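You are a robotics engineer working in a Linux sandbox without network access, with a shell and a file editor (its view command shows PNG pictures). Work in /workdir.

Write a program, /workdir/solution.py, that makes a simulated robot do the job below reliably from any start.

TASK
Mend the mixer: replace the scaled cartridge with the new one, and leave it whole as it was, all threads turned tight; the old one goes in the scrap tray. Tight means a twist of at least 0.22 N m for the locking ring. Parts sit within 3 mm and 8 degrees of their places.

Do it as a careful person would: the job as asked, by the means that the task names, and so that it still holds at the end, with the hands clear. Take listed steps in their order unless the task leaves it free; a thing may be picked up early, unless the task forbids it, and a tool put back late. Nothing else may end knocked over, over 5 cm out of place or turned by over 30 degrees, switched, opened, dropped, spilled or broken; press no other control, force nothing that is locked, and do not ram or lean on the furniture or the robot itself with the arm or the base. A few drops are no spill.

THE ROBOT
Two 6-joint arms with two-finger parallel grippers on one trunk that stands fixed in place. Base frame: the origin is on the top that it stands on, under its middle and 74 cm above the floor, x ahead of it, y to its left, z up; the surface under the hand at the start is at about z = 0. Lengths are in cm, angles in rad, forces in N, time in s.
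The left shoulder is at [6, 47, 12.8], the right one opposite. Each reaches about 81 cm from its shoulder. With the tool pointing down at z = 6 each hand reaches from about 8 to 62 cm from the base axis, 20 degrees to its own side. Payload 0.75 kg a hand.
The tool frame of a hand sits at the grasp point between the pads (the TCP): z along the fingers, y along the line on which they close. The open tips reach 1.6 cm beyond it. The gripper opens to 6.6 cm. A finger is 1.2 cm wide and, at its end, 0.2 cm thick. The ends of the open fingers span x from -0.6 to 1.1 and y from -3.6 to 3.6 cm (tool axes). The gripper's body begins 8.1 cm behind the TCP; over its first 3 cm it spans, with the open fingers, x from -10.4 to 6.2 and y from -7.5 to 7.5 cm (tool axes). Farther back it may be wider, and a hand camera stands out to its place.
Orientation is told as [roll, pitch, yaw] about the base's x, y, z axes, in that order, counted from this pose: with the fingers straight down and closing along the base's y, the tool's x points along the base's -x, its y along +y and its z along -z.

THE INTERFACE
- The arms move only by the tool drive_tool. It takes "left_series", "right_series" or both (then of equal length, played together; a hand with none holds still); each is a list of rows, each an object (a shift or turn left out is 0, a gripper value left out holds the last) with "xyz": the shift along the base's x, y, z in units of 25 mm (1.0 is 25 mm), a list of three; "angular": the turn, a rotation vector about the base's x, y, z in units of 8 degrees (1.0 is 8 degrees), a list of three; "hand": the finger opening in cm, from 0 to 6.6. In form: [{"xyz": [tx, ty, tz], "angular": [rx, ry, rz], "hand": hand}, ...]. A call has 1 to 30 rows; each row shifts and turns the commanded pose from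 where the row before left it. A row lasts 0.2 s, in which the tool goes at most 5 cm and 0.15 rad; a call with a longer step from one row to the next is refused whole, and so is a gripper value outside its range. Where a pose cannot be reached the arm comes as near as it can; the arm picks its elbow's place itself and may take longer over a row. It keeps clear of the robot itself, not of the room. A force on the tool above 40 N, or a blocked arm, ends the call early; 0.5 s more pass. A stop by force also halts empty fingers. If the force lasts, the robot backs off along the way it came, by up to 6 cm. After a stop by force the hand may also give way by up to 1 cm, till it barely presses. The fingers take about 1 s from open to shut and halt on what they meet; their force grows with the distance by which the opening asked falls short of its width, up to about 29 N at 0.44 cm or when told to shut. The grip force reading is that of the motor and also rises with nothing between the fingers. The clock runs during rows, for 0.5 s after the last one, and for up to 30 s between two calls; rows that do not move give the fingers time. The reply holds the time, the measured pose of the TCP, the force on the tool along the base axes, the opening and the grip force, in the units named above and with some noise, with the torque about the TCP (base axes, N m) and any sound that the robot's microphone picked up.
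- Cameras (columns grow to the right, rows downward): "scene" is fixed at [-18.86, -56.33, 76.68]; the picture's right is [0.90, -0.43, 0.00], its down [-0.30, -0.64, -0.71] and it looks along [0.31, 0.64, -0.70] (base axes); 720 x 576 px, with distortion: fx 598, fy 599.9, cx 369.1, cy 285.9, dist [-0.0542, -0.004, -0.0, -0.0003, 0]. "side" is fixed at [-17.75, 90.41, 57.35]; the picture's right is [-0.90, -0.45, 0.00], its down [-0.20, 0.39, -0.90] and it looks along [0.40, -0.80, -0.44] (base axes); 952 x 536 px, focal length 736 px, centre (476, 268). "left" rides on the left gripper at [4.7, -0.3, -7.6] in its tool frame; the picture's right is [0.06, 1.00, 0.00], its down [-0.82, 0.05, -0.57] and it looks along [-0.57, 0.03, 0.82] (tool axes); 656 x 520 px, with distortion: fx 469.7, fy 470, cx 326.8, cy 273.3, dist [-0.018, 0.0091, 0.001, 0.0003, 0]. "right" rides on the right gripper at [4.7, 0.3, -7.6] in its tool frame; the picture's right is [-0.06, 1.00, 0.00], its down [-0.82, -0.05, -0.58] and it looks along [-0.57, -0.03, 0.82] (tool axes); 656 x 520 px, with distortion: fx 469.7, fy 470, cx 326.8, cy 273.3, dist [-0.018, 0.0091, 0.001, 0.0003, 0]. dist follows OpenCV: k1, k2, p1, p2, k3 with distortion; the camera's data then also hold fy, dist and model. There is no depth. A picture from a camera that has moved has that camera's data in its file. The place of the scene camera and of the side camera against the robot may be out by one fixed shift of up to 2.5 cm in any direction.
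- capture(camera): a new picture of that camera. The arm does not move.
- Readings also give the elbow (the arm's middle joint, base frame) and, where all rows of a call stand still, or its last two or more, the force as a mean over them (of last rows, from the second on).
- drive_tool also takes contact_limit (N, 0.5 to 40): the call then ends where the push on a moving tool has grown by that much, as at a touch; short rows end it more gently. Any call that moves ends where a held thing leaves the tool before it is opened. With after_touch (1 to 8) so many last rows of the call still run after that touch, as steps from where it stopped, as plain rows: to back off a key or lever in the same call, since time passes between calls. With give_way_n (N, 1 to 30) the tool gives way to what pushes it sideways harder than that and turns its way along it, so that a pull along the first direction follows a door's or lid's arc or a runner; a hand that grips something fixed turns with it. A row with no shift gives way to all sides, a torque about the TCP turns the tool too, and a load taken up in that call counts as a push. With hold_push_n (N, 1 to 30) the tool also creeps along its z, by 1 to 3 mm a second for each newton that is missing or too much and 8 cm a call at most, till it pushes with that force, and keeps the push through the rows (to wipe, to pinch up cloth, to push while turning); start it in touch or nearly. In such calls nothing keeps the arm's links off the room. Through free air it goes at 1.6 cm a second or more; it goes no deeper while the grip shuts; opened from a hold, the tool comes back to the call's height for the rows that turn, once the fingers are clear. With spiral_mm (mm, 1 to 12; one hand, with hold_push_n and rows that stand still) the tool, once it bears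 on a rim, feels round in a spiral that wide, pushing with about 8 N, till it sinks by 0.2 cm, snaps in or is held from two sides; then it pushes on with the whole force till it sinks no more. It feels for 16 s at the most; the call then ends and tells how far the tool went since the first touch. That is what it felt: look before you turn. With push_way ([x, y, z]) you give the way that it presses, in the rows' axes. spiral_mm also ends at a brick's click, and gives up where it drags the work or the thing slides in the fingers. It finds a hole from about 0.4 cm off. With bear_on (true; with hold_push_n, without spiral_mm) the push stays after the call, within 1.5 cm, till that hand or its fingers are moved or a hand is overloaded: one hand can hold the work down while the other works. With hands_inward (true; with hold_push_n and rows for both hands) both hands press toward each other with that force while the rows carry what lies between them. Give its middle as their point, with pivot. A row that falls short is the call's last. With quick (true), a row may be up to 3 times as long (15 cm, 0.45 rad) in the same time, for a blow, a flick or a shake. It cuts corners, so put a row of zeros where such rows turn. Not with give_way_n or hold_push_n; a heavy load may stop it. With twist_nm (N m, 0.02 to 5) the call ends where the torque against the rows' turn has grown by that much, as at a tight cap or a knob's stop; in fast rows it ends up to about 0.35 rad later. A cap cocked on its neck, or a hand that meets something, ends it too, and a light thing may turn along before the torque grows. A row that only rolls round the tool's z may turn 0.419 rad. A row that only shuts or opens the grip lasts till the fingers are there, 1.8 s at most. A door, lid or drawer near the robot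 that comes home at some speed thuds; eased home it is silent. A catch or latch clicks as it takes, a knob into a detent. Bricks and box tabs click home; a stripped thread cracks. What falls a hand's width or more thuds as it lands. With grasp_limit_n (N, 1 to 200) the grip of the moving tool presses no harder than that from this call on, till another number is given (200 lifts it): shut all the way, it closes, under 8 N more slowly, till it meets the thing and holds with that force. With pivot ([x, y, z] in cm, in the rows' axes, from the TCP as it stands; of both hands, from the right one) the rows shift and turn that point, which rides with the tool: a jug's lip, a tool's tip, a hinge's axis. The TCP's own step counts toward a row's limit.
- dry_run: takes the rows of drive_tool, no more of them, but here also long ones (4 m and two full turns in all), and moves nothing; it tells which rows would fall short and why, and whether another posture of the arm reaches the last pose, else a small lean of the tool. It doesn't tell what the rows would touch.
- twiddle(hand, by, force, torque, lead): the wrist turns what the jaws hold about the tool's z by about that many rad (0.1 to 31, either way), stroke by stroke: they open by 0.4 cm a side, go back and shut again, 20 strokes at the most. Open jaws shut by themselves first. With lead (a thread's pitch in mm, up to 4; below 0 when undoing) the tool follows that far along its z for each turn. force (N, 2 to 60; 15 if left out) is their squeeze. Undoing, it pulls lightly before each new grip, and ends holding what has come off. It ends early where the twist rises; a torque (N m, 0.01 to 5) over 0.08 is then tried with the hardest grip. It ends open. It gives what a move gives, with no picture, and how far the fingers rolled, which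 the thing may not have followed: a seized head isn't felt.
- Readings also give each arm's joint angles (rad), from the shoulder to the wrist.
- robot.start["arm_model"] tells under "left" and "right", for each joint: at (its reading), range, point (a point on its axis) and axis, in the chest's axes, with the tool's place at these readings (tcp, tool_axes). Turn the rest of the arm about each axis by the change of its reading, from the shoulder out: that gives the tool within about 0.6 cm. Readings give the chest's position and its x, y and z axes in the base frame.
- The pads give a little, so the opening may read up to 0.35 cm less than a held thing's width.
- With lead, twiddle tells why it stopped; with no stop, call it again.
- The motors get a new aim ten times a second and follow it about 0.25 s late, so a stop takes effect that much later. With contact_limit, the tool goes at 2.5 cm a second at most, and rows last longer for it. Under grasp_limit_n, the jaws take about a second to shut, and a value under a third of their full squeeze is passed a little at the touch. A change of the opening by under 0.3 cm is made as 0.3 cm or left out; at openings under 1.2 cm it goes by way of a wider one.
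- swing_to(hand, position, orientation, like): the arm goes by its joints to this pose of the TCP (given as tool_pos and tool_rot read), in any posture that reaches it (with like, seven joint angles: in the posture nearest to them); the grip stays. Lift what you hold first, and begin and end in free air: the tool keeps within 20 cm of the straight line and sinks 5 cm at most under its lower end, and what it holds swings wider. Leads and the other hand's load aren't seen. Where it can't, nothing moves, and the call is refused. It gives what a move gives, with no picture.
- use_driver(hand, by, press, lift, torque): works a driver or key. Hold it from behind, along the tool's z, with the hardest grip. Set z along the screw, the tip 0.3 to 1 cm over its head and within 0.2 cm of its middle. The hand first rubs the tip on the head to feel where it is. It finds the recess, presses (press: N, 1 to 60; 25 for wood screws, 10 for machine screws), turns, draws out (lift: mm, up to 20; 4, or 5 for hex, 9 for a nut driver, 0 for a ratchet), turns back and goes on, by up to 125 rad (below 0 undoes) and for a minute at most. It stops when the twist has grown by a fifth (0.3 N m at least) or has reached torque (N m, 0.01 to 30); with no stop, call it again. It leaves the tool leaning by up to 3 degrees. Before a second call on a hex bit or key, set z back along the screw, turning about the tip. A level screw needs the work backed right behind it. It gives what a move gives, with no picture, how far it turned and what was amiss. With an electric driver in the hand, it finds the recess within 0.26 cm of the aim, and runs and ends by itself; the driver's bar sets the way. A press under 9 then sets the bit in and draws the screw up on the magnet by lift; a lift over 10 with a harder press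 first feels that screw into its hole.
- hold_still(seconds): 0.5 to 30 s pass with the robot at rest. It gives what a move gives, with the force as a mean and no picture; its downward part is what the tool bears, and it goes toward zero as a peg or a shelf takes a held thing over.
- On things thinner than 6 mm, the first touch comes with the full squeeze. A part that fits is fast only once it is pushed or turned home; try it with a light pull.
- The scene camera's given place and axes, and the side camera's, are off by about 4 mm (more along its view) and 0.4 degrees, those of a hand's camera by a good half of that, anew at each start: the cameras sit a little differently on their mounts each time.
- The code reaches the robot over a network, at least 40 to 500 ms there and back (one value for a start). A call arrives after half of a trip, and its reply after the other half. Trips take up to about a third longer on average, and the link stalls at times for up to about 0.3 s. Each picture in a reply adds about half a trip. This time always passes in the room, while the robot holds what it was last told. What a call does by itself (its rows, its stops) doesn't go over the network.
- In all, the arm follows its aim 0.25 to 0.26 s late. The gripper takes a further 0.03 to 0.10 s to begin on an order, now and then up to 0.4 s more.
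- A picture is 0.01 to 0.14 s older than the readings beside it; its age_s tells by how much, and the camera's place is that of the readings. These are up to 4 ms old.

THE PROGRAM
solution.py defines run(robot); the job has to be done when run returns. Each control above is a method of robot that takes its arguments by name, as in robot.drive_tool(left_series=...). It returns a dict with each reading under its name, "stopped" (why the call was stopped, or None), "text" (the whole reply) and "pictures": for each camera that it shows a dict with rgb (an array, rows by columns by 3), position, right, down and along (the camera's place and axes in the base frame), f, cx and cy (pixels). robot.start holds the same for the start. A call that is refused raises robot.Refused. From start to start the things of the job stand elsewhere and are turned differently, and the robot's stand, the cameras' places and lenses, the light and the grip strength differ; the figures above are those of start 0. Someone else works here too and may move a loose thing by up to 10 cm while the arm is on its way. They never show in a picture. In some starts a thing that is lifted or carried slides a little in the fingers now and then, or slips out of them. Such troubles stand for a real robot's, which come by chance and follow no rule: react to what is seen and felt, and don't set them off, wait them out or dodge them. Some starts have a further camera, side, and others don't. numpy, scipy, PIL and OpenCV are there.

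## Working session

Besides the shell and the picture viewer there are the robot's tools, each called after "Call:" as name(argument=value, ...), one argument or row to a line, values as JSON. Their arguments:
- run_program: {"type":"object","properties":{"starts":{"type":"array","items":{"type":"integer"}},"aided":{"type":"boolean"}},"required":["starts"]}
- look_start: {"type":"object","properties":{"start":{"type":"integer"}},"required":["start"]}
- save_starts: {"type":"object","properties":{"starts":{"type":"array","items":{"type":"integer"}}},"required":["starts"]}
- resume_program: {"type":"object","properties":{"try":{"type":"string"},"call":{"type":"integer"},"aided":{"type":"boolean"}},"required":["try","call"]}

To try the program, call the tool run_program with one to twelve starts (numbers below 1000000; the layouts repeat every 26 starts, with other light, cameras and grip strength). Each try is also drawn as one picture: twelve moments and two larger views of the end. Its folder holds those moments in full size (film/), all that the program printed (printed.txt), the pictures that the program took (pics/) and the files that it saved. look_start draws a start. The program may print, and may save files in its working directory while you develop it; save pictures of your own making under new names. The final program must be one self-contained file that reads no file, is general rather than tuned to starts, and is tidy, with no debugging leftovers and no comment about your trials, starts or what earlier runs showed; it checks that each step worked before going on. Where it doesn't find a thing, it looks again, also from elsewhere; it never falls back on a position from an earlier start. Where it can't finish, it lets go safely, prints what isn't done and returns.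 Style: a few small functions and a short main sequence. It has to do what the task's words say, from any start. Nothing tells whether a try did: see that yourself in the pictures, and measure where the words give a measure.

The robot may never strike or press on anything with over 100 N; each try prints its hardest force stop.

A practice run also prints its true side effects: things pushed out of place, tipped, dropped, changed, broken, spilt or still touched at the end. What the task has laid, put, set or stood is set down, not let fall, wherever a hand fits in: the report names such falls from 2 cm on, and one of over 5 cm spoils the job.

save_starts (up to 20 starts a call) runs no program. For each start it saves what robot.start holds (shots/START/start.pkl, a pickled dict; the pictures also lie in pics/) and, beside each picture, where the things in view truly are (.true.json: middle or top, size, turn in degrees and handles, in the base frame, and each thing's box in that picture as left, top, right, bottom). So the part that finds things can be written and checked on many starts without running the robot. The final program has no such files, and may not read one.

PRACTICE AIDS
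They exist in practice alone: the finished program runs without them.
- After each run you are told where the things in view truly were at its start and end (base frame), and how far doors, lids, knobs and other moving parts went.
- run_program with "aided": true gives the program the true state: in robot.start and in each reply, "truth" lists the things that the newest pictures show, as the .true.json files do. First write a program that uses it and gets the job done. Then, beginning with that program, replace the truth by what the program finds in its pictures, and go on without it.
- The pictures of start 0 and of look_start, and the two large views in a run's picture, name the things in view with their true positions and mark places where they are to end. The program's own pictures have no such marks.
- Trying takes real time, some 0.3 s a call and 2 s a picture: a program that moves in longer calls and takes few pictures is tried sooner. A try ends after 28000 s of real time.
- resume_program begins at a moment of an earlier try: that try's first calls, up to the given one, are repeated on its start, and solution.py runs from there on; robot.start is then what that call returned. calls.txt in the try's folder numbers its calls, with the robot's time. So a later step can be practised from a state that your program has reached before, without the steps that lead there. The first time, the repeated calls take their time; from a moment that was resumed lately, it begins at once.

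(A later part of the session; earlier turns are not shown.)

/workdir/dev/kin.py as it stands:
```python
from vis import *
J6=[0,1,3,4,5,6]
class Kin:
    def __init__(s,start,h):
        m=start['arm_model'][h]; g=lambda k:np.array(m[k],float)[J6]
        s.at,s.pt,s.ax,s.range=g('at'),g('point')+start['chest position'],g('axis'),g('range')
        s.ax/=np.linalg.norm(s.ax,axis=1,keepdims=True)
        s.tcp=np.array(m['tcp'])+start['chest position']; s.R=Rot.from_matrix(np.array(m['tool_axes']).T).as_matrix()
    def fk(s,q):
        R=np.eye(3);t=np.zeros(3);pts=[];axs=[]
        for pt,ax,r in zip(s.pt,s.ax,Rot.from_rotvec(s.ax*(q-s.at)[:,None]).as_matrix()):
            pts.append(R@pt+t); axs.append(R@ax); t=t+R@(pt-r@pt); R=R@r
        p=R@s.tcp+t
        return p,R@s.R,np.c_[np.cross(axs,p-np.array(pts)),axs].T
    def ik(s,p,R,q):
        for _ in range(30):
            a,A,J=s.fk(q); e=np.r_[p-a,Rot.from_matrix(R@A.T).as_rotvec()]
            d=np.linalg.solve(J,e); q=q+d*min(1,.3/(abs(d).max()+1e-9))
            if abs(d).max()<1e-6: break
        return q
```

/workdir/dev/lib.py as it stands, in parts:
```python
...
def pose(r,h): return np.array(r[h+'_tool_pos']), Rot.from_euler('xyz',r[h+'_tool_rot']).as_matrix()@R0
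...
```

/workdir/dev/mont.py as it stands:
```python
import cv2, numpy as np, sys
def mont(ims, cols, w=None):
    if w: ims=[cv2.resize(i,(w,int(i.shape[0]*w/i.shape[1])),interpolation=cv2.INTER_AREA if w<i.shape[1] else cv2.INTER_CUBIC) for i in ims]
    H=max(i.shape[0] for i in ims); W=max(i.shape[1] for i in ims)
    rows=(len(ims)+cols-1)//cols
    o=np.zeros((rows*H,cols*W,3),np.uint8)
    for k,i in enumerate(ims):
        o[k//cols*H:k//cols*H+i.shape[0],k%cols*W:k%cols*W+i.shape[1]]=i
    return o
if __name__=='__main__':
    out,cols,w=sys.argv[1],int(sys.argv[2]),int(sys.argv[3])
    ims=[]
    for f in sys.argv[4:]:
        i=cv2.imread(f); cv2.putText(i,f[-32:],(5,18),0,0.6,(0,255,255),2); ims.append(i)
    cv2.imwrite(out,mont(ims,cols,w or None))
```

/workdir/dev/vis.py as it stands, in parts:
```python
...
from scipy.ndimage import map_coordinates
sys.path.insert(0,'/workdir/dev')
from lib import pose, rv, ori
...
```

```bash
cd /workdir; cat > dev/fr1.py <<'E'
from kin import *
np.set_printoptions(precision=1,suppress=True,linewidth=170)
for run in sys.argv[1:]:
    st,D=pickle.load(open(f'runs/{run}/d.pkl','rb')); K=Kin(st,'left'); qp=K.at; qc0=K.at
    for i,(tag,p,R,r) in enumerate(D):
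        qr=np.array(r['left_joint angles'])[J6]; pm,Rm=pose(r,'left'); qm=K.ik(pm,Rm,qr); qc=K.ik(p,R,qr)
        if (tag[:2]!='ax' and i<130) or (i%2==1 and i<66 and run==sys.argv[1]): print(tag,'%.1f'%r['t'],'cmd',p*10-[160,120,250],'err mm',(pm-p)*10,'dq',(qc-qc0)*1e3,'qerr',(qm-qc)*1e3,'F',r['left_wrist_force'])
        qc0=qc
E
python3 dev/fr1.py 004_start2 004_start8
```

```text
init 1.8 cmd [ 0.  0. 50.] err mm [1.1 3.2 1. ] dq [433.2   1.9  55.1   0.9 -76.5 436.9] qerr [-2.  -4.3  2.  -6.3  8.9 -5.6] F [-2.0, 7.6, -5.4]
init 2.8 cmd [0. 0. 0.] err mm [ 1.8 -1.5 -1.6] dq [   0.   -29.   204.9   -0.  -175.9   -0.1] qerr [ -1.   15.2 -13.2  -4.8  11.2   0.6] F [3.0, -8.2, 2.9]
hold 3.8 cmd [0. 0. 0.] err mm [ 1.7 -1.4 -2. ] dq [ 0.  0. -0. -0.  0.  0.] qerr [-0.6 13.2 -9.4 -5.2  7.2  1. ] F [4.1, -8.0, 2.9]
hold 5.4 cmd [0. 0. 0.] err mm [ 1.6 -1.3 -2. ] dq [-0. -0.  0. -0.  0. -0.] qerr [-0.4 12.7 -8.8 -5.2  7.1  1.2] F [2.8, -7.8, 4.1]
hold 7.9 cmd [0. 0. 0.] err mm [ 1.4 -1.1 -2. ] dq [ 0.  0. -0.  0.  0. -0.] qerr [-0.  11.9 -7.8 -5.2  6.9  1.6] F [2.8, -6.6, 2.6]
hold 12.5 cmd [0. 0. 0.] err mm [ 1.2 -0.9 -2.3] dq [-0. -0.  0.  0. -0.  0.] qerr [ 0.9 10.8 -5.4 -6.2  5.4  2.4] F [2.0, -5.8, 2.0]
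ax2 14.0 cmd [ 0.  0. -3.] err mm [ 1.2 -0.3 -3.4] dq [ 0.  -0.4  5.4 -0.  -5.1 -0. ] qerr [ 0.2 10.1 -1.  -5.8  3.7  1.9] F [3.3, -7.8, 3.9]
ax2 15.6 cmd [ 0.  0. -6.] err mm [ 1.  -0.6 -2.4] dq [ 0.  -0.3  5.4 -0.  -5.1 -0. ] qerr [ 1.7  9.5 -3.6 -7.1  4.5  3.3] F [2.7, -8.2, 3.0]
ax2 17.1 cmd [ 0.  0. -9.] err mm [ 1.  -0.6 -2.6] dq [ 0.  -0.2  5.3 -0.  -5.1 -0. ] qerr [ 1.7  9.6 -2.9 -7.1  3.8  3.4] F [3.7, -7.9, 3.0]
ax2 18.6 cmd [  0.   0. -12.] err mm [ 0.5  0.5 -2.6] dq [ 0.  -0.2  5.2  0.  -5.  -0. ] qerr [ 2.2  5.6  1.9 -7.1  3.   4. ] F [3.2, -8.0, 3.3]
ax2 20.1 cmd [  0.   0. -15.] err mm [ 0.4  0.9 -1.8] dq [ 0.  -0.1  5.2  0.  -5.  -0. ] qerr [ 2.   3.7  1.6 -6.8  4.3  3.9] F [2.4, -7.1, 3.1]
ax2 21.7 cmd [  0.   0. -18.] err mm [ 0.7  0.4 -0.6] dq [ 0.  -0.1  5.1  0.  -5.  -0. ] qerr [ 1.5  2.9 -1.5 -6.7  4.   3.4] F [1.1, -5.9, 3.2]
ax2 23.2 cmd [  0.   0. -15.] err mm [ 0.3  1.5 -4.4] dq [-0.   0.1 -5.1 -0.   5.   0. ] qerr [ 1.6  3.  11.1 -6.4 -2.4  3.5] F [0.2, -1.7, -0.8]
ax2 24.7 cmd [  0.   0. -12.] err mm [-0.1  2.8 -5.9] dq [-0.   0.2 -5.2 -0.   5.   0. ] qerr [ 1.3  3.9 15.1 -5.7  1.2  3.1] F [0.6, 3.0, -4.8]
ax2 26.2 cmd [ 0.  0. -9.] err mm [-0.1  2.5 -4.5] dq [-0.   0.2 -5.3  0.   5.1  0. ] qerr [ 2.1  2.5 12.1 -6.8  2.2  3.9] F [-0.4, 2.1, -3.5]
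ax2 27.8 cmd [ 0.  0. -6.] err mm [-0.2  2.8 -5.6] dq [-0.   0.3 -5.3  0.   5.1  0. ] qerr [ 2.2  1.1 17.4 -6.8 -1.8  3.9] F [-0.8, 2.5, -3.8]
ax2 29.3 cmd [ 0.  0. -3.] err mm [-0.3  3.1 -6. ] dq [-0.   0.3 -5.4  0.   5.1  0. ] qerr [ 2.4  0.5 19.6 -7.1 -2.3  4. ] F [-0.6, 2.1, -4.5]
ax2 30.8 cmd [0. 0. 0.] err mm [-0.1  2.5 -4.7] dq [-0.   0.4 -5.5  0.   5.1  0. ] qerr [ 1.8  0.7 14.9 -6.3 -0.8  3.4] F [0.0, 4.4, -5.3]
ax2 32.4 cmd [ 0.  0. -3.] err mm [ 0.   2.  -1.7] dq [ 0.  -0.4  5.4 -0.  -5.1 -0. ] qerr [ 1.9  0.4  5.3 -6.2  5.1  3.5] F [0.2, 0.1, 0.5]
ax2 33.9 cmd [ 0.  0. -6.] err mm [0.5 0.4 1. ] dq [ 0.  -0.3  5.4 -0.  -5.1 -0. ] qerr [ 1.5  0.4 -3.8 -5.6  4.9  3.1] F [1.3, -5.1, 4.2]
ax2 35.4 cmd [ 0.  0. -9.] err mm [0.3 0.8 0.2] dq [ 0.  -0.2  5.3 -0.  -5.1 -0. ] qerr [ 2.3  1.3 -2.3 -6.7  6.3  4. ] F [2.6, -6.0, 4.3]
ax2 36.9 cmd [  0.   0. -12.] err mm [0.4 0.6 0.7] dq [ 0.  -0.2  5.2  0.  -5.  -0. ] qerr [ 2.4  0.7 -3.1 -7.1  5.6  4.1] F [2.5, -6.7, 2.7]
ax2 38.5 cmd [  0.   0. -15.] err mm [-0.1  1.  -0.4] dq [ 0.  -0.1  5.2  0.  -5.  -0. ] qerr [ 3.5  1.5 -0.5 -7.2  6.3  5.3] F [2.6, -6.1, 3.4]
ax2 40.0 cmd [  0.   0. -18.] err mm [-0.1  0.5 -0.9] dq [ 0.  -0.1  5.1  0.  -5.  -0. ] qerr [ 3.6  1.9  0.8 -6.7  2.8  5.5] F [2.6, -6.3, 2.7]
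ax0 41.5 cmd [ -3.   0. -18.] err mm [ 2.1  0.7 -1.6] dq [ 4.  -1.4  1.6  0.  -0.3  4. ] qerr [-2.4  3.2  1.5 -6.7  0.7 -0.5] F [2.2, -5.7, 2.8]
ax0 43.0 cmd [ -6.   0. -18.] err mm [ 2.1  0.6 -3.1] dq [ 4.  -1.3  1.6  0.  -0.3  4. ] qerr [-2.9  6.4  2.7 -5.8  0.8 -0.9] F [3.5, -7.8, 3.0]
ax0 44.6 cmd [ -9.   0. -18.] err mm [ 1.3  0.  -2.7] dq [ 4.  -1.3  1.5  0.  -0.3  4. ] qerr [-0.4  7.6 -0.2 -5.7  2.5  1.6] F [1.4, -7.0, 1.8]
ax0 46.1 cmd [-12.   0. -18.] err mm [ 1.8 -0.5 -2.5] dq [ 4.  -1.2  1.5  0.  -0.3  4. ] qerr [-0.3  9.3 -2.9 -7.5  3.   1.6] F [2.0, -7.3, 2.4]
ax0 47.6 cmd [-15.   0. -18.] err mm [ 1.6 -0.3 -2.1] dq [ 4.  -1.2  1.4  0.  -0.2  4. ] qerr [ 0.   8.5 -3.2 -7.4  4.2  1.9] F [0.7, -7.5, 1.8]
ax0 49.1 cmd [-18.   0. -18.] err mm [ 1.4 -0.1 -2.8] dq [ 4.1 -1.2  1.4  0.  -0.2  4.1] qerr [ 0.5  8.4 -0.7 -7.6  2.9  2.4] F [2.9, -8.4, 3.3]
ax0 50.7 cmd [-15.   0. -18.] err mm [-2.2  0.4 -2.5] dq [-4.1  1.2 -1.4 -0.   0.2 -4.1] qerr [ 9.4  4.1  3.4 -6.6  3.2 11.3] F [1.2, -4.6, -0.3]
ax0 52.2 cmd [-12.   0. -18.] err mm [-1.8  1.2 -2.6] dq [-4.   1.2 -1.5 -0.   0.2 -4. ] qerr [ 7.8  1.7  6.6 -6.7  2.4 11.7] F [-0.2, -3.7, 0.7]
ax0 53.7 cmd [ -9.   0. -18.] err mm [-2.5  1.7 -2.4] dq [-4.   1.3 -1.5 -0.   0.3 -4. ] qerr [ 9.3 -0.5  8.7 -6.8  2.5 11.3] F [-1.6, 2.7, -3.5]
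ax0 55.2 cmd [ -6.   0. -18.] err mm [-3.1  2.2 -1.7] dq [-4.   1.3 -1.6 -0.   0.3 -4. ] qerr [10.9 -3.5 10.  -7.5  3.  14.9] F [-2.7, 5.5, -3.9]
ax0 56.8 cmd [ -3.   0. -18.] err mm [-3.9  2.1 -0.8] dq [-4.   1.3 -1.6 -0.   0.3 -4. ] qerr [12.5 -6.6 10.6 -6.6  1.4 14.5] F [-2.4, 7.0, -3.8]
ax0 58.3 cmd [  0.   0. -18.] err mm [-3.4  2.2  0.1] dq [-4.   1.4 -1.7 -0.   0.3 -4. ] qerr [11.1 -6.5  7.6 -6.7  4.4 13. ] F [-2.0, 5.8, -3.8]
rand 96.5 cmd [ 11.  -18.4 -12. ] err mm [-1.   2.  -4.3] dq [-114.3  -16.5    4.1   79.1  -49.8  320.8] qerr [  9.8   3.    9.1 -17.5   3.4   0.1] F [1.0, -4.0, 0.4]
rand 98.8 cmd [ 8.5 18.4 12.1] err mm [-0.   2.7 -5.4] dq [   1.8  -11.1  -67.4  -51.5  230.8 -951.6] qerr [-5.8 -0.4 19.8  5.8 -3.6  5.3] F [-0.6, 1.9, -3.4]
rand 100.4 cmd [ 28.6 -37.3  21. ] err mm [-3.7  4.2 -1.4] dq [ -27.5  129.4 -198.5   52.5  -52.3  549.6] qerr [ 10.7 -14.1  23.3 -11.8  -1.4  -2.7] F [-3.3, 8.7, -5.1]
rand 101.5 cmd [-16.   -6.2 -12.6] err mm [-0.1 -1.  -0.1] dq [ 103.  -176.8  337.1  -34.7 -185.   199.1] qerr [  6.9  11.4 -14.1 -11.   14.7   4.8] F [2.4, -8.1, 3.6]
rand 102.5 cmd [ 9.2 -9.3 33.9] err mm [-3.4  2.8  0.7] dq [ -42.1  155.8 -352.2  -38.8  342.   -39. ] qerr [  8.5 -12.9  14.7  -3.8  -1.5  13.7] F [-3.1, 7.2, -5.1]
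rand 103.7 cmd [15.1 -8.9 -7.5] err mm [-1.8 -0.7 -2.1] dq [  -7.9  -53.4  207.5  -14.1 -205.3 -365.5] qerr [ 6.5  6.8 -1.5 -2.7  4.5  7.7] F [1.7, -9.0, 2.8]
rand 104.8 cmd [-1.1 31.2 30.8] err mm [-0.4 -2.2 -2.3] dq [  -6.  -171.5   76.9   27.2   36.6   10.1] qerr [ 7.6  6.9  0.1 -7.8 -4.7  0.8] F [2.4, -7.5, 3.5]
rand 106.0 cmd [  7.5 -13.    4.8] err mm [-0.4  2.7 -1.1] dq [  57.6  191.3 -142.   -83.7   23.9  362.6] qerr [ 4.2 -9.9 17.  -9.2 -6.8 -1.1] F [-1.8, 8.2, -5.7]
rand 107.7 cmd [-33.3  26.6  23.8] err mm [ 0.1 -1.3  0.5] dq [   6.1 -213.6  192.1  139.1  -60.2 -567.3] qerr [  2.5   8.  -10.7  -2.9   7.7   7.6] F [1.2, -7.7, 4.5]
rand 108.9 cmd [-13.1 -28.    7.6] err mm [ 0.6  4.  -0.4] dq [  51.6  239.7 -236.7 -132.3   66.7   26.8] qerr [ -7.4 -15.3  21.3   7.4  -8.5  -5.5] F [-0.2, 7.8, -5.4]
rand 110.7 cmd [ -7.6 -24.1  -9.6] err mm [-1.6 -0.4 -3.9] dq [ -25.7  -39.8  108.9   19.7 -104.9  628.7] qerr [  9.6   5.2   6.5 -10.4  -2.9  -4.7] F [1.8, -8.6, 4.5]
rand 111.8 cmd [-24.   35.4   3.5] err mm [-1.2 -1.  -1.2] dq [ -38.5 -249.2  247.9   76.9  -65.5  233. ] qerr [ 14.2   7.6  -4.5 -16.2   5.2   6.3] F [1.6, -7.5, 2.9]
rand 112.7 cmd [-4.8 36.4 10. ] err mm [-1.5  2.7 -0.9] dq [-48.1  51.4 -78.  -15.4  81.3  23.2] qerr [ 7.7 -5.6  9.  -9.5  3.7 -1.7] F [-1.5, 6.1, -4.3]
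rand 113.7 cmd [35.9 -3.2 22.4] err mm [-4.2  1.6 -0.3] dq [ -60.6  183.6 -259.6  -19.    83.7 -281.2] qerr [ 14.3 -10.6  14.4 -10.2  -3.5  15.3] F [-2.1, 6.4, -5.2]
rand 114.6 cmd [-6.8 18.8 20.1] err mm [ 1.  -3.4 -1.8] dq [143.5 -83.1 113.8 -88.8  25.8  72. ] qerr [  3.7  16.2 -12.5  -7.9   4.1  -1. ] F [2.3, -7.6, 3.3]
rand 115.8 cmd [ 34.2  37.4 -13.3] err mm [-0.2  2.3  2.7] dq [-208.     1.5  110.4  133.4  -77.    43. ] qerr [  6.3  -6.9  -1.2 -14.6   7.8  -2.1] F [1.6, -3.7, 2.8]
init 1.9 cmd [ 0.  0. 50.] err mm [-3.6  3.5  0.1] dq [434.9  33.7  15.3  -0.4 -70.1 439.2] qerr [ 8.5 -8.6 10.4 -2.8  7.8  4.8] F [-2.1, 7.9, -5.8]
init 3.1 cmd [0. 0. 0.] err mm [-2.2 -0.7 -2.1] dq [  -0.   -28.9  204.8   -0.  -175.9   -0.1] qerr [ 8.3  6.1 -0.4 -3.7  3.6  6.1] F [1.8, -8.7, 3.6]
hold 4.3 cmd [0. 0. 0.] err mm [-1.6 -0.8 -2.8] dq [ 0.  0. -0. -0.  0. -0.] qerr [ 8.5  4.1  4.4 -6.7 -3.1  6. ] F [1.9, -8.8, 3.5]
hold 6.0 cmd [0. 0. 0.] err mm [-1.6 -0.6 -2.8] dq [ 0. -0.  0.  0.  0.  0.] qerr [ 8.6  4.8  3.6 -7.3 -1.   6.2] F [1.1, -8.1, 2.0]
hold 8.7 cmd [0. 0. 0.] err mm [-1.6 -0.4 -2.8] dq [-0.  0. -0.  0.  0. -0.] qerr [ 8.5  4.1  4.4 -7.3 -1.2  6. ] F [1.9, -6.6, 2.6]
hold 13.4 cmd [0. 0. 0.] err mm [-1.7  0.  -2.6] dq [-0. -0.  0. -0. -0.  0.] qerr [ 8.5  2.7  5.4 -7.3 -0.8  6. ] F [1.2, -5.2, 1.9]
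rand 114.9 cmd [ 11.  -18.4 -12. ] err mm [-0.9  2.4 -5.4] dq [-114.3  -16.3    3.9   79.2  -49.8  320.8] qerr [  9.    4.9  10.3 -17.2   5.1   3.2] F [-0.7, 1.2, -3.9]
rand 117.2 cmd [ 8.5 18.4 12.1] err mm [-0.  -0.4 -7.6] dq [   1.6  -11.4  -67.1  -51.6  230.8 -951.7] qerr [-3.5  8.4 16.2  7.  -9.7  9.6] F [0.6, 0.2, -3.7]
rand 118.9 cmd [ 28.6 -37.3  21. ] err mm [-1.9  4.  -2.8] dq [ -27.4  129.5 -198.5   52.5  -52.4  549.7] qerr [  5.8 -10.9  23.7 -10.1  -3.2  -7.4] F [-3.3, 8.0, -6.1]
rand 120.3 cmd [-16.   -6.2 -12.6] err mm [ 1.8 -0.2 -2.2] dq [ 103.  -176.7  336.9  -34.7 -185.   199.1] qerr [  0.9   7.7  -2.4 -10.2   3.1  -3.5] F [2.2, -8.2, 4.2]
rand 121.4 cmd [ 9.2 -9.3 33.9] err mm [-3.1  2.8 -1.5] dq [ -42.1  155.7 -352.   -38.8  341.9  -39. ] qerr [  8.  -14.3  24.2  -4.2  -9.5   9. ] F [-1.6, 8.0, -5.7]
rand 122.7 cmd [15.1 -8.9 -7.5] err mm [-2.3 -0.9 -2.9] dq [  -8.   -53.4  207.5  -14.1 -205.3 -365.5] qerr [ 8.4  5.5  2.8 -3.6 -0.3 14.7] F [1.7, -9.6, 3.6]
rand 123.9 cmd [-1.1 31.2 30.8] err mm [-0.5 -2.5  2. ] dq [  -6.  -171.5   76.8   27.2   36.7   10.1] qerr [  7.1  10.8 -18.8  -6.   11.3   0.8] F [3.7, -7.8, 4.4]
rand 125.3 cmd [  7.5 -13.    4.8] err mm [-1.3  4.8 -2.2] dq [  57.7  191.4 -141.9  -83.7   23.8  362.8] qerr [  4.7 -17.6  30.6  -8.4 -11.6  -2.1] F [-1.1, 9.1, -4.9]
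rand 127.0 cmd [-33.3  26.6  23.8] err mm [-0.  -1.1 -0.3] dq [   6.  -213.6  192.2  139.1  -60.1 -567.5] qerr [ 1.8  2.4 -1.7 -1.5 -2.3  8.5] F [1.2, -6.8, 5.3]
rand 128.5 cmd [-13.1 -28.    7.6] err mm [-1.7  4.9 -2.5] dq [  51.7  239.6 -236.6 -132.3   66.5   26.9] qerr [  0.3 -19.1  33.6   3.1 -13.9   2. ] F [-0.9, 9.1, -5.6]
rand 130.4 cmd [ -7.6 -24.1  -9.6] err mm [-2.8 -2.2 -4.8] dq [ -25.6  -39.6  108.6   19.7 -104.9  628.8] qerr [ 15.6  10.9   2.3 -14.3  -3.2   2.2] F [2.0, -10.0, 3.3]
rand 131.8 cmd [-24.   35.4   3.5] err mm [-1.6 -1.2 -0.7] dq [ -38.5 -249.1  247.7   76.9  -65.5  232.9] qerr [ 18.2  10.6  -9.5 -20.5  11.1   6.1] F [2.1, -7.1, 4.4]
rand 132.7 cmd [-4.8 36.4 10. ] err mm [-3.6  4.  -2.8] dq [-48.1  51.4 -78.  -15.4  81.2  23.2] qerr [ 17.5 -13.9  24.2 -17.2  -5.8   5.3] F [-2.6, 6.6, -4.9]
rand 133.8 cmd [35.9 -3.2 22.4] err mm [-3.9  4.1 -1.4] dq [ -60.6  183.5 -259.4  -19.    83.7 -281.2] qerr [ 10.9 -12.7  20.9  -9.6   1.2  17.1] F [-3.8, 7.3, -6.1]
rand 134.9 cmd [-6.8 18.8 20.1] err mm [-1.3 -3.4 -1.3] dq [143.5 -83.1 113.8 -88.8  25.8  72. ] qerr [10.  11.8 -9.1 -7.6  1.4  3.3] F [1.8, -8.9, 3.8]
rand 136.2 cmd [ 34.2  37.4 -13.3] err mm [-1.3 -0.4  3.7] dq [-208.     1.6  110.2  133.4  -77.    42.9] qerr [ 12.6  -0.1 -12.6 -14.7  12.2   7.5] F [2.1, -6.0, 2.6]
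```

```bash
cd /workdir
cat > dev/core.py <<'E'
import numpy as np, cv2
from scipy.optimize import least_squares
from scipy.ndimage import map_coordinates
from scipy.spatial.transform import Rotation
np.set_printoptions(precision=2,suppress=True,linewidth=170)
UP = np.array([0, 0, 1.0])
DOWNWARD = np.diag([-1.0, 1, -1])
JOINTS = [0, 1, 3, 4, 5, 6]
BLOCK = (6.03, 7.04, 2.75)
DOTS = np.array([[-0.78, 0.4, 17.6], [-0.78, -0.4, 17.6]])
def rot(v): return cv2.Rodrigues(np.asarray(v, float))[0]
def rotvec(R): return Rotation.from_matrix(R).as_rotvec()
def spin(a): return rot(UP * a)
def facing(yaw, pitch=0.0): return spin(np.radians(yaw)) @ rot([0, np.radians(pitch), 0]) @ DOWNWARD
def camera_axes(pic):
    return Rotation.from_matrix(np.array([pic['right'], pic['down'], pic['along']], float).T).as_matrix()
def sample(img, uv): return map_coordinates(img, [uv[..., 1], uv[..., 0]], order=1, mode='nearest')
TRACE=[]
class View:
    def __init__(self, hand, pic, q):
        self.hand, self.q, self.rgb = hand, q, pic['rgb']
        self.K = np.array([[pic['f'], 0, pic['cx']], [0, pic.get('fy', pic['f']), pic['cy']], [0, 0, 1]])
        self.dist = np.array(pic.get('dist', np.zeros(5)), float)
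        self.width=hand.width
        self.place()
    def place(self):
        self.tcp, self.R, _ = self.hand.fk(self.q + self.hand.error[:6])
        self.p = self.tcp + self.R @ (self.hand.mount[0] + self.hand.error[6:9])
        self.C = self.R @ rot(self.hand.error[9:12]) @ self.hand.mount[1]
    def project(self, X):
        c = (X - self.p) @ self.C
        x, y = c[..., 0] / c[..., 2], c[..., 1] / c[..., 2]
        k1, k2, p1, p2, k3 = self.dist
        r = x * x + y * y
        s = 1 + r * (k1 + r * (k2 + r * k3))
        u = np.stack([x * s + 2 * p1 * x * y + p2 * (r + 2 * x * x), y * s + p1 * (r + 2 * y * y) + 2 * p2 * x * y], -1)
        return u * np.diag(self.K)[:2] + self.K[:2, 2]
    def rays(self, uv):
        u = cv2.undistortPoints(np.array(uv, float).reshape(-1, 1, 2), self.K, self.dist)[:, 0]
        return (np.c_[u, np.ones(len(u))] @ self.C.T).reshape(np.shape(uv)[:-1] + (3,))
    def at_height(self, uv, z):
        d = self.rays(uv)
        return self.p + d * ((z - self.p[2]) / d[..., 2])[..., None]
class Hand:
    def __init__(self, robot, side):
        self.robot, self.side = robot, side
        start = robot.start
        m = start['arm_model'][side]
        self.zero, self.points, self.axes, self.range = (np.array(m[k], float)[JOINTS] for k in ('at', 'point', 'axis', 'range'))
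        self.points += start['chest position']
        self.axes /= np.linalg.norm(self.axes, axis=1, keepdims=True)
        self.home = np.add(m['tcp'], start['chest position']), Rotation.from_matrix(np.transpose(m['tool_axes'])).as_matrix()
        self.error = np.zeros(12)
        self.read(start)
        p, R, _ = self.fk(self.q)
        pic = start['pictures'][side]
        self.mount = R.T @ (pic['position'] - p), R.T @ camera_axes(pic)
        self.verbose=True
    def __getstate__(self): return {k:v for k,v in self.__dict__.items() if k!='robot'}
    def fk(self, q):
        R, t, points, axes = np.eye(3), np.zeros(3), [], []
        for point, axis, angle in zip(self.points, self.axes, q - self.zero):
            points.append(R @ point + t); axes.append(R @ axis)
            turn = rot(axis * angle)
            t, R = t + R @ (point - turn @ point), R @ turn
        p = R @ self.home[0] + t
        return p, R @ self.home[1], np.c_[np.cross(axes, p - points), axes].T
    def ik(self, p, R, q):
        for _ in range(60):
            at, axes, J = self.fk(q)
            step = np.linalg.solve(J, np.r_[p - at, rotvec(R @ axes.T)])
            q = q + step * min(1, 0.25 / (abs(step).max() + 1e-12))
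            if abs(step).max() < 1e-5: return q
        return None
    def read(self, reply):
        get = lambda name: np.array(reply[f'{self.side}_{name}'], float)
        self.q = self.ik(get('tool_pos'), Rotation.from_euler('xyz', get('tool_rot')).as_matrix() @ DOWNWARD, get('joint angles')[JOINTS])
        self.force, self.torque, self.width, self.gf = get('wrist_force'), get('torque'), float(get('gripper_width')), float(get('grip_force'))
        self.reply = reply
        return reply
    @property
    def p(self): return self.fk(self.q + self.error[:6])[0]
    @property
    def R(self): return self.fk(self.q + self.error[:6])[1]
    def say(self,tag):
        r=self.reply
        extra={k:v for k,v in r.items() if not k.startswith(('left','right','chest')) and k not in('t','text','pictures','truth','arm_model') and v is not None}
        R=self.R
        print(f"[{self.side[0]} {tag}] t={r['t']} p={self.p} tilt={np.degrees(R[:2,2])} yaw={np.degrees(np.arctan2(-R[1,0],-R[0,0])):.1f} F={self.force} T={self.torque} w={self.width} g={self.gf}",extra or '')
    def drive(self, rows, **options):
        return self.read(self.robot.drive_tool(**{self.side + '_series': rows}, **options))
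    def rows_to(self, p, R, step=3.0, turn=0.12):
        q = self.ik(p, R, self.q + self.error[:6])
        a, A, _ = self.fk(self.q)
        b, B, _ = self.fk(q - self.error[:6])
        w = rotvec(B @ A.T)
        n = int(np.clip(np.ceil(max(np.linalg.norm(b - a) / step, np.linalg.norm(w) / turn)), 1, 30))
        return [dict(xyz=list((b - a) / n / 2.5), angular=list(np.degrees(w) / n / 8)) for _ in range(n)]
    def move(self, p, R=None, step=3.0, hand=None, **options):
        rows=self.rows_to(np.asarray(p, float), self.R if R is None else R, step)
        if hand is not None: rows[0]['hand']=hand
        return self.drive(rows, **options)
    def settle(self, p, R, tol=0.08, tries=8):
        for k in range(tries):
            self.move(p, R)
            if np.linalg.norm((self.p - p)*[1,1,.5]) < tol and np.linalg.norm(rotvec(self.R @ R.T)) < 0.012: break
        if self.verbose: self.say(f'settle{k+1} {np.array(p)}')
    def grip(self, width, **options):
        return self.drive([dict(hand=width)], **options)
    def look(self,tag=''):
        reply = self.robot.capture(camera=self.side)
        pic = reply['pictures'][self.side]
        R = camera_axes(pic) @ self.mount[1].T
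        self.q = self.ik(pic['position'] - R @ self.mount[0], R, self.q)
        v=View(self, pic, self.q); v.tag=tag; v.truth=reply.get('truth'); TRACE.append(v)
        return v

def placed(pose, X): return np.asarray(X) @ spin(pose[2]).T + [pose[0], pose[1], 0]
def find_dots(view):
    f = view.rgb.astype(np.float32); s = f.sum(2) + 30
    blobs = []
    for m, t in (((f[..., 0] - np.maximum(f[..., 1], f[..., 2])) / s, 0.17), ((f[..., 2] - f[..., 0]) / s, 0.1)):
        n, _, stats, centres = cv2.connectedComponentsWithStats((cv2.GaussianBlur(m, (0, 0), 1) > t).astype(np.uint8))
        blobs.append([(centres[i], stats[i, 4]) for i in range(1, n)])
    for a, na in blobs[0]:
        for b, nb in blobs[1]:
            gap = np.linalg.norm(a - b); X = view.at_height(np.array([a, b]), DOTS[0, 2])
            if all(0.05 < n / gap ** 2 < 0.6 for n in (na, nb)) and 0.55 < np.linalg.norm(X[0] - X[1]) < 1.05:
                return np.array([a, b])
def block_outline(eye):
    a, b, h = BLOCK; t = np.linspace(-0.85, 0.85, 24)[:, None]; P, N = [], []
    for n, along in (([a, 0, 0], [0, b, 0]), ([-a, 0, 0], [0, b, 0]), ([0, b, 0], [a, 0, 0]), ([0, -b, 0], [a, 0, 0])):
        P.append(n + t * along + UP * h * (np.dot(eye - n, n) < 0)); N.append(np.tile(n / np.linalg.norm(n), (len(t), 1)))
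    P, N = np.vstack(P), np.vstack(N)
    x, y, z = (P + (eye - P) * np.linspace(0, 1, 120)[:, None, None]).T
    hidden = ((np.hypot(x, y) < 2.9) & (z < 18)) | ((x < 0) & (x > -11.5) & (abs(y) < 1.9) & (z > 5) & (z < 10)) | ((x < 0) & (x > -8.5) & (abs(y) < 1.5) & (z > 15.5) & (z < 18))
    return P[~hidden.any(1)], N[~hidden.any(1)]
def block_edges(view, pose, reach):
    f = cv2.GaussianBlur(view.rgb.astype(np.float32), (0, 0), 0.8); wood = f @ np.float32([1, 0.3, -1.1])
    P, N = block_outline(spin(-pose[2]) @ (view.p - [pose[0], pose[1], 0]))
    u = view.project(placed(pose, P)); t = view.project(placed(pose, P + 0.1 * np.cross(UP, N))) - u
    n = t[:, ::-1] * [1, -1] / np.linalg.norm(t, axis=1, keepdims=True)
    n *= np.sign(np.sum(n * (view.project(placed(pose, P + 0.1 * N)) - u), 1))[:, None]
    s = np.arange(-reach, reach + 0.1, 0.25); U = u[:, None] + n[:, None] * s[:, None]
    g = sample(wood, U - n[:, None]) - sample(wood, U + n[:, None]); k = g.argmax(1); u = u + n * s[k][:, None]
    dark = np.min([sample(f.mean(2), u + n * d) for d in (-6, -3, 0, 3, 6)], 0) < 35
    ok = (g.max(1) > 8) & (k > 0) & (k < len(s) - 1) & ~dark & (u > 5).all(1) & (u < np.array(wood.shape[::-1]) - 6).all(1)
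    return P[ok], u[ok], n[ok]
SPREAD=np.r_[[0.035] * 6, [0.2] * 3, [0.005] * 3]
def calibrate(hand, views):
    dots = [find_dots(v) for v in views]
    seen = [v.at_height(d, DOTS[0, 2]) for v, d in zip(views, dots) if d is not None]
    red, blue = np.median(seen, 0); yaw = np.arctan2(blue[0] - red[0], red[1] - blue[1])
    x = np.r_[hand.error, ((red + blue) / 2 - spin(yaw) @ DOTS.mean(0))[:2], yaw]
    def misfit(x, edges):
        hand.error = x[:12]; out = [x[:12] / SPREAD]
        for v, d, e in zip(views, dots, edges):
            v.place()
            if d is not None: out.append(1.5 * (v.project(placed(x[12:], DOTS)) - d).ravel())
            if e: out.append(0.5*np.sum((v.project(placed(x[12:], e[0])) - e[1]) * e[2], 1))
        return np.concatenate(out)
    for reach in (0, 30, 15, 6, 3):
        edges = [block_edges(v, x[12:], reach) if reach else None for v in views]
        fit = least_squares(misfit, x, args=(edges,), loss='soft_l1', f_scale=1.5, x_scale=np.r_[SPREAD, 1, 1, 0.03], max_nfev=15)
        x = fit.x; r=misfit(x, edges)
    print('calib', np.degrees(x[:6]), x[6:9], np.degrees(x[9:12]), x[12:14], np.degrees(x[14]).round(2), len(r), np.median(abs(r)).round(2), np.percentile(abs(r),90).round(2))
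    return x[12:]
E
cat > dev/xp.py <<'E'
from core import *
import pickle
def truth(reply): return {o['name']:o for o in reply['truth']}
def tell(hand,*names):
    T=truth(hand.reply)
    for n,o in T.items():
        if any(k in n for k in names): print('   T',n,o.get('centre'),o.get('size'),'yaw',o['yaw'],'tilt',o.get('tilt'),o.get('foot_top_z'))
def dump(**k): pickle.dump(dict(views=TRACE,**k),open('log.pkl','wb'))
def setup(robot):
    L,R=Hand(robot,'left'),Hand(robot,'right')
    M=np.array(truth(robot.start)['mixer shroud']['centre'][:2]+[0])
    R.move([25,-35,31],facing(0)); L.move([18,20,32],facing(0))
    V=[]
    for yaw,back,z in ((0,7,30),(40,5,22),(0,6,22),(-70,8,28),(-130,6,23),(-90,6,21),(-30,6,25)):
        Rm=facing(yaw); L.move(M+UP*z+Rm[:,0]*back,Rm); V.append(L.look('cal'))
    pose=calibrate(L,V)
    return L,R,pose
E
cat > solution.py <<'E'
import sys; sys.path.insert(0,'/workdir/dev')
from xp import *
def run(robot):
  try:
    L,R,pose=setup(robot); M=placed(pose,[0,0,0]); F=facing(np.degrees(pose[2]))
    L.settle(M+UP*21,F); L.look('above')
    L.settle(M+UP*17.2,F); L.look('at handle')
    L.grip(0); L.say('grip'); L.look('gripped')
    for k in range(8):
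        L.drive([dict(xyz=[0,0,.12])]*1); L.say('pull'); tell(L,'handle','shroud')
    L.settle(M+UP*23,F); L.look('lifted'); tell(L,'')
    S=M+[-2,17,0]
    L.move(S+UP*23,F); L.settle(S+UP*4,F); L.look('pre')
    L.drive([dict(xyz=[0,0,-.1])]*14,contact_limit=8); L.say('down'); tell(L,'handle')
    L.grip(6.6); L.say('open'); L.look('open'); tell(L,'handle')
    L.settle(S+UP*8,F); L.look('left');tell(L,'handle')
    L.move(S+UP*23,F);
    for yaw,back,z in ((0,0,20),(-90,3,20)):
        Rm=facing(yaw); L.settle(M+UP*z+Rm[:,0]*back,Rm); L.look('nohandle')
    tell(L,'')
  finally: dump(pose=pose)
E
cat > dev/sh.py <<'E'
import sys,pickle; sys.path.insert(0,'/workdir/dev')
from core import *; from mont import mont
import glob
def load(run): return pickle.load(open(sorted(glob.glob(f'/workdir/runs/{run}*/log.pkl'))[-1],'rb'))
if __name__=='__main__':
    V=load(sys.argv[1])['views']; cols,w=int(sys.argv[2]),int(sys.argv[3]); sel=sys.argv[4:]
    ims=[]
    for i,v in enumerate(V):
        if (not sel and v.tag!='cal') or str(i) in sel or any(s==v.tag or (s.endswith('*') and v.tag.startswith(s[:-1])) for s in sel):
            im=v.rgb[...,::-1].copy(); cv2.putText(im,f'{i} {v.tag}',(5,20),0,0.7,(0,255,255),2); ims.append(im)
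    cv2.imwrite('/workdir/out/a.png',mont(ims,cols,w or None)); print(len(ims))
E
```

```text
(no output)
```

Call:
run_program(
  starts=[2],
  aided=true,
)

```text
start 2: the program ran to its end; ended at 78 s after 84 calls; force stops 0; side effects: none; picture: runs/005_start2/film.png
truly, at the start (base frame, cm): new cartridge middle [3.5, -13.3, 3.3], turned -155.0 degrees; mixer shroud middle [16.0, 12.0, 13.0], turned -90.0 degrees; mixer handle middle [13.0, 12.0, 16.5], turned -90.0 degrees; scrap top [20.0, -23.0, 0.4], turned -94.0 degrees; notebook middle [47.0, -36.0, 0.7], turned -82.0 degrees; mixer leaflet middle [36.4, 51.8, 13.3], turned -85.0 degrees; scrap tray middle [20.0, -23.0, 1.4], turned -94.0 degrees
truly, at the end (base frame, cm): new cartridge middle [3.5, -13.3, 3.3], turned -155.0 degrees; heat limiter middle [16.0, 12.0, 14.4], turned -90.0 degrees; locking ring middle [16.0, 12.0, 12.6], turned -90.0 degrees; mixer shroud middle [16.0, 12.0, 13.0], turned -90.0 degrees; mixer handle middle [10.9, 28.4, 1.2], turned -91.0 degrees; scaled cartridge middle [15.8, 12.0, 13.5], turned -90.0 degrees; scrap top [20.0, -23.0, 0.4], turned -94.0 degrees; scrap tray middle [20.0, -23.0, 1.4], turned -94.0 degrees; notebook middle [47.0, -36.0, 0.7], turned -82.0 degrees; marker pen middle [49.0, -21.0, 0.9], turned -15.0 degrees; mixer leaflet middle [36.4, 51.8, 13.3], turned -85.0 degrees
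[20.0, -23.0, 1.4] [13.0, 10.0, 2.8] yaw -94.0 tilt 0 [0.0, 2.8]
   T notebook [47.0, -36.0, 0.7] [15.5, 21.0, 1.3] yaw -82.0 tilt 0 [0.0, 1.3]
   T marker pen [49.0, -21.0, 0.9] [13.5, 2.0, 1.8] yaw -15.0 tilt 0 [0.0, 1.8]
[l settle5 [13.3  28.75  4.  ]] t=52.8 p=[13.24 28.73  3.9 ] tilt=[-0.11  0.34] yaw=0.0 F=[ 1.2  0.1 -5.2] T=[-0.05 -0.07 -0.09] w=3.9 g=29.8 
[l down] t=55.9 p=[13.35 28.21  1.96] tilt=[ 0.38 -0.76] yaw=-0.1 F=[ 1.3 -2.4 -1.6] T=[-0.03 -0.1   0.  ] w=3.9 g=30.0 {'stopped': "stopped in row 12 (left hand): the force on the tool changed by as much as was asked; the commanded pose now lies on the row's line, as far along as the tool got", 'stopped in row 12 (left hand)': "the force on the tool changed by as much as was asked; the commanded pose now lies on the row's line, as far along as the tool got"}
   T mixer handle [10.9, 28.4, 1.2] [4.0, 10.0, 2.3] yaw -91.0 tilt 1 [0.0, 2.3]
[l open] t=57.1 p=[13.28 28.21  1.94] tilt=[ 0.27 -0.81] yaw=0.1 F=[ 1.3 -4.3 -3.3] T=[-0.06 -0.06 -0.03] w=6.6 g=0.2 
   T mixer handle [10.9, 28.4, 1.2] [4.0, 10.0, 2.3] yaw -91.0 tilt 0 [0.0, 2.3]
[l settle7 [13.3  28.75  8.  ]] t=62.9 p=[13.36 28.74  8.04] tilt=[ 0.02 -0.19] yaw=0.4 F=[-0.1  0.1  2. ] T=[-0.02 -0.04  0.03] w=6.6 g=0.1 
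   T mixer handle [10.9, 28.4, 1.2] [4.0, 10.0, 2.3] yaw -91.0 tilt 0 [0.0, 2.3]
[l settle8 [15.3  11.75 20.  ]] t=71.8 p=[15.27 11.8  20.02] tilt=[ 0.05 -0.1 ] yaw=-0.2 F=[ 1.9 -7.8  1.8] T=[ 0.08  0.04 -0.07] w=6.6 g=0.0 
[l settle4 [15.3  14.75 20.  ]] t=77.6 p=[15.29 14.72 19.97] tilt=[ 0.24 -0.12] yaw=-90.3 F=[ 3.8 -7.   2.1] T=[ 0.1   0.12 -0.09] w=6.6 g=0.1 
   T new cartridge [3.5, -13.3, 3.3] [2.5, 2.8, 6.6] yaw -155.0 tilt 0 [0.0, 6.6]
   T heat limiter [16.0, 12.0, 14.4] [2.6, 2.6, 0.9] yaw -90.0 tilt 0 [14.0, 14.9]
   T locking ring [16.0, 12.0, 12.6] [3.9, 3.9, 2.8] yaw -90.0 tilt 0 [11.2, 14.0]
   T mixer shroud [16.0, 12.0, 13.0] [4.6, 4.6, 4.4] yaw -90.0 tilt 0 [10.8, 15.2]
   T mixer handle [10.9, 28.4, 1.2] [4.0, 10.0, 2.3] yaw -91.0 tilt 0 [0.0, 2.3]
   T scaled cartridge [15.8, 12.0, 13.5] [2.5, 2.8, 6.6] yaw -90.0 tilt 0 [10.2, 16.8]
   T scrap None [12.4, 9.4] yaw -94.0 tilt None None
   T scrap tray [20.0, -23.0, 1.4] [13.0, 10.0, 2.8] yaw -94.0 tilt 0 [0.0, 2.8]
   T notebook [47.0, -36.0, 0.7] [15.5, 21.0, 1.3] yaw -82.0 tilt 0 [0.0, 1.3]
   T marker pen [49.0, -21.0, 0.9] [13.5, 2.0, 1.8] yaw -15.0 tilt 0 [0.0, 1.8]
   T mixer leaflet [36.4, 51.8, 13.3] [42.0, 19.3, 26.5] yaw -85.0 tilt 0 [0.0, 26.5]
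```

```bash
cd /workdir; python3 dev/sh.py 005 3 560
```

```text
9
```

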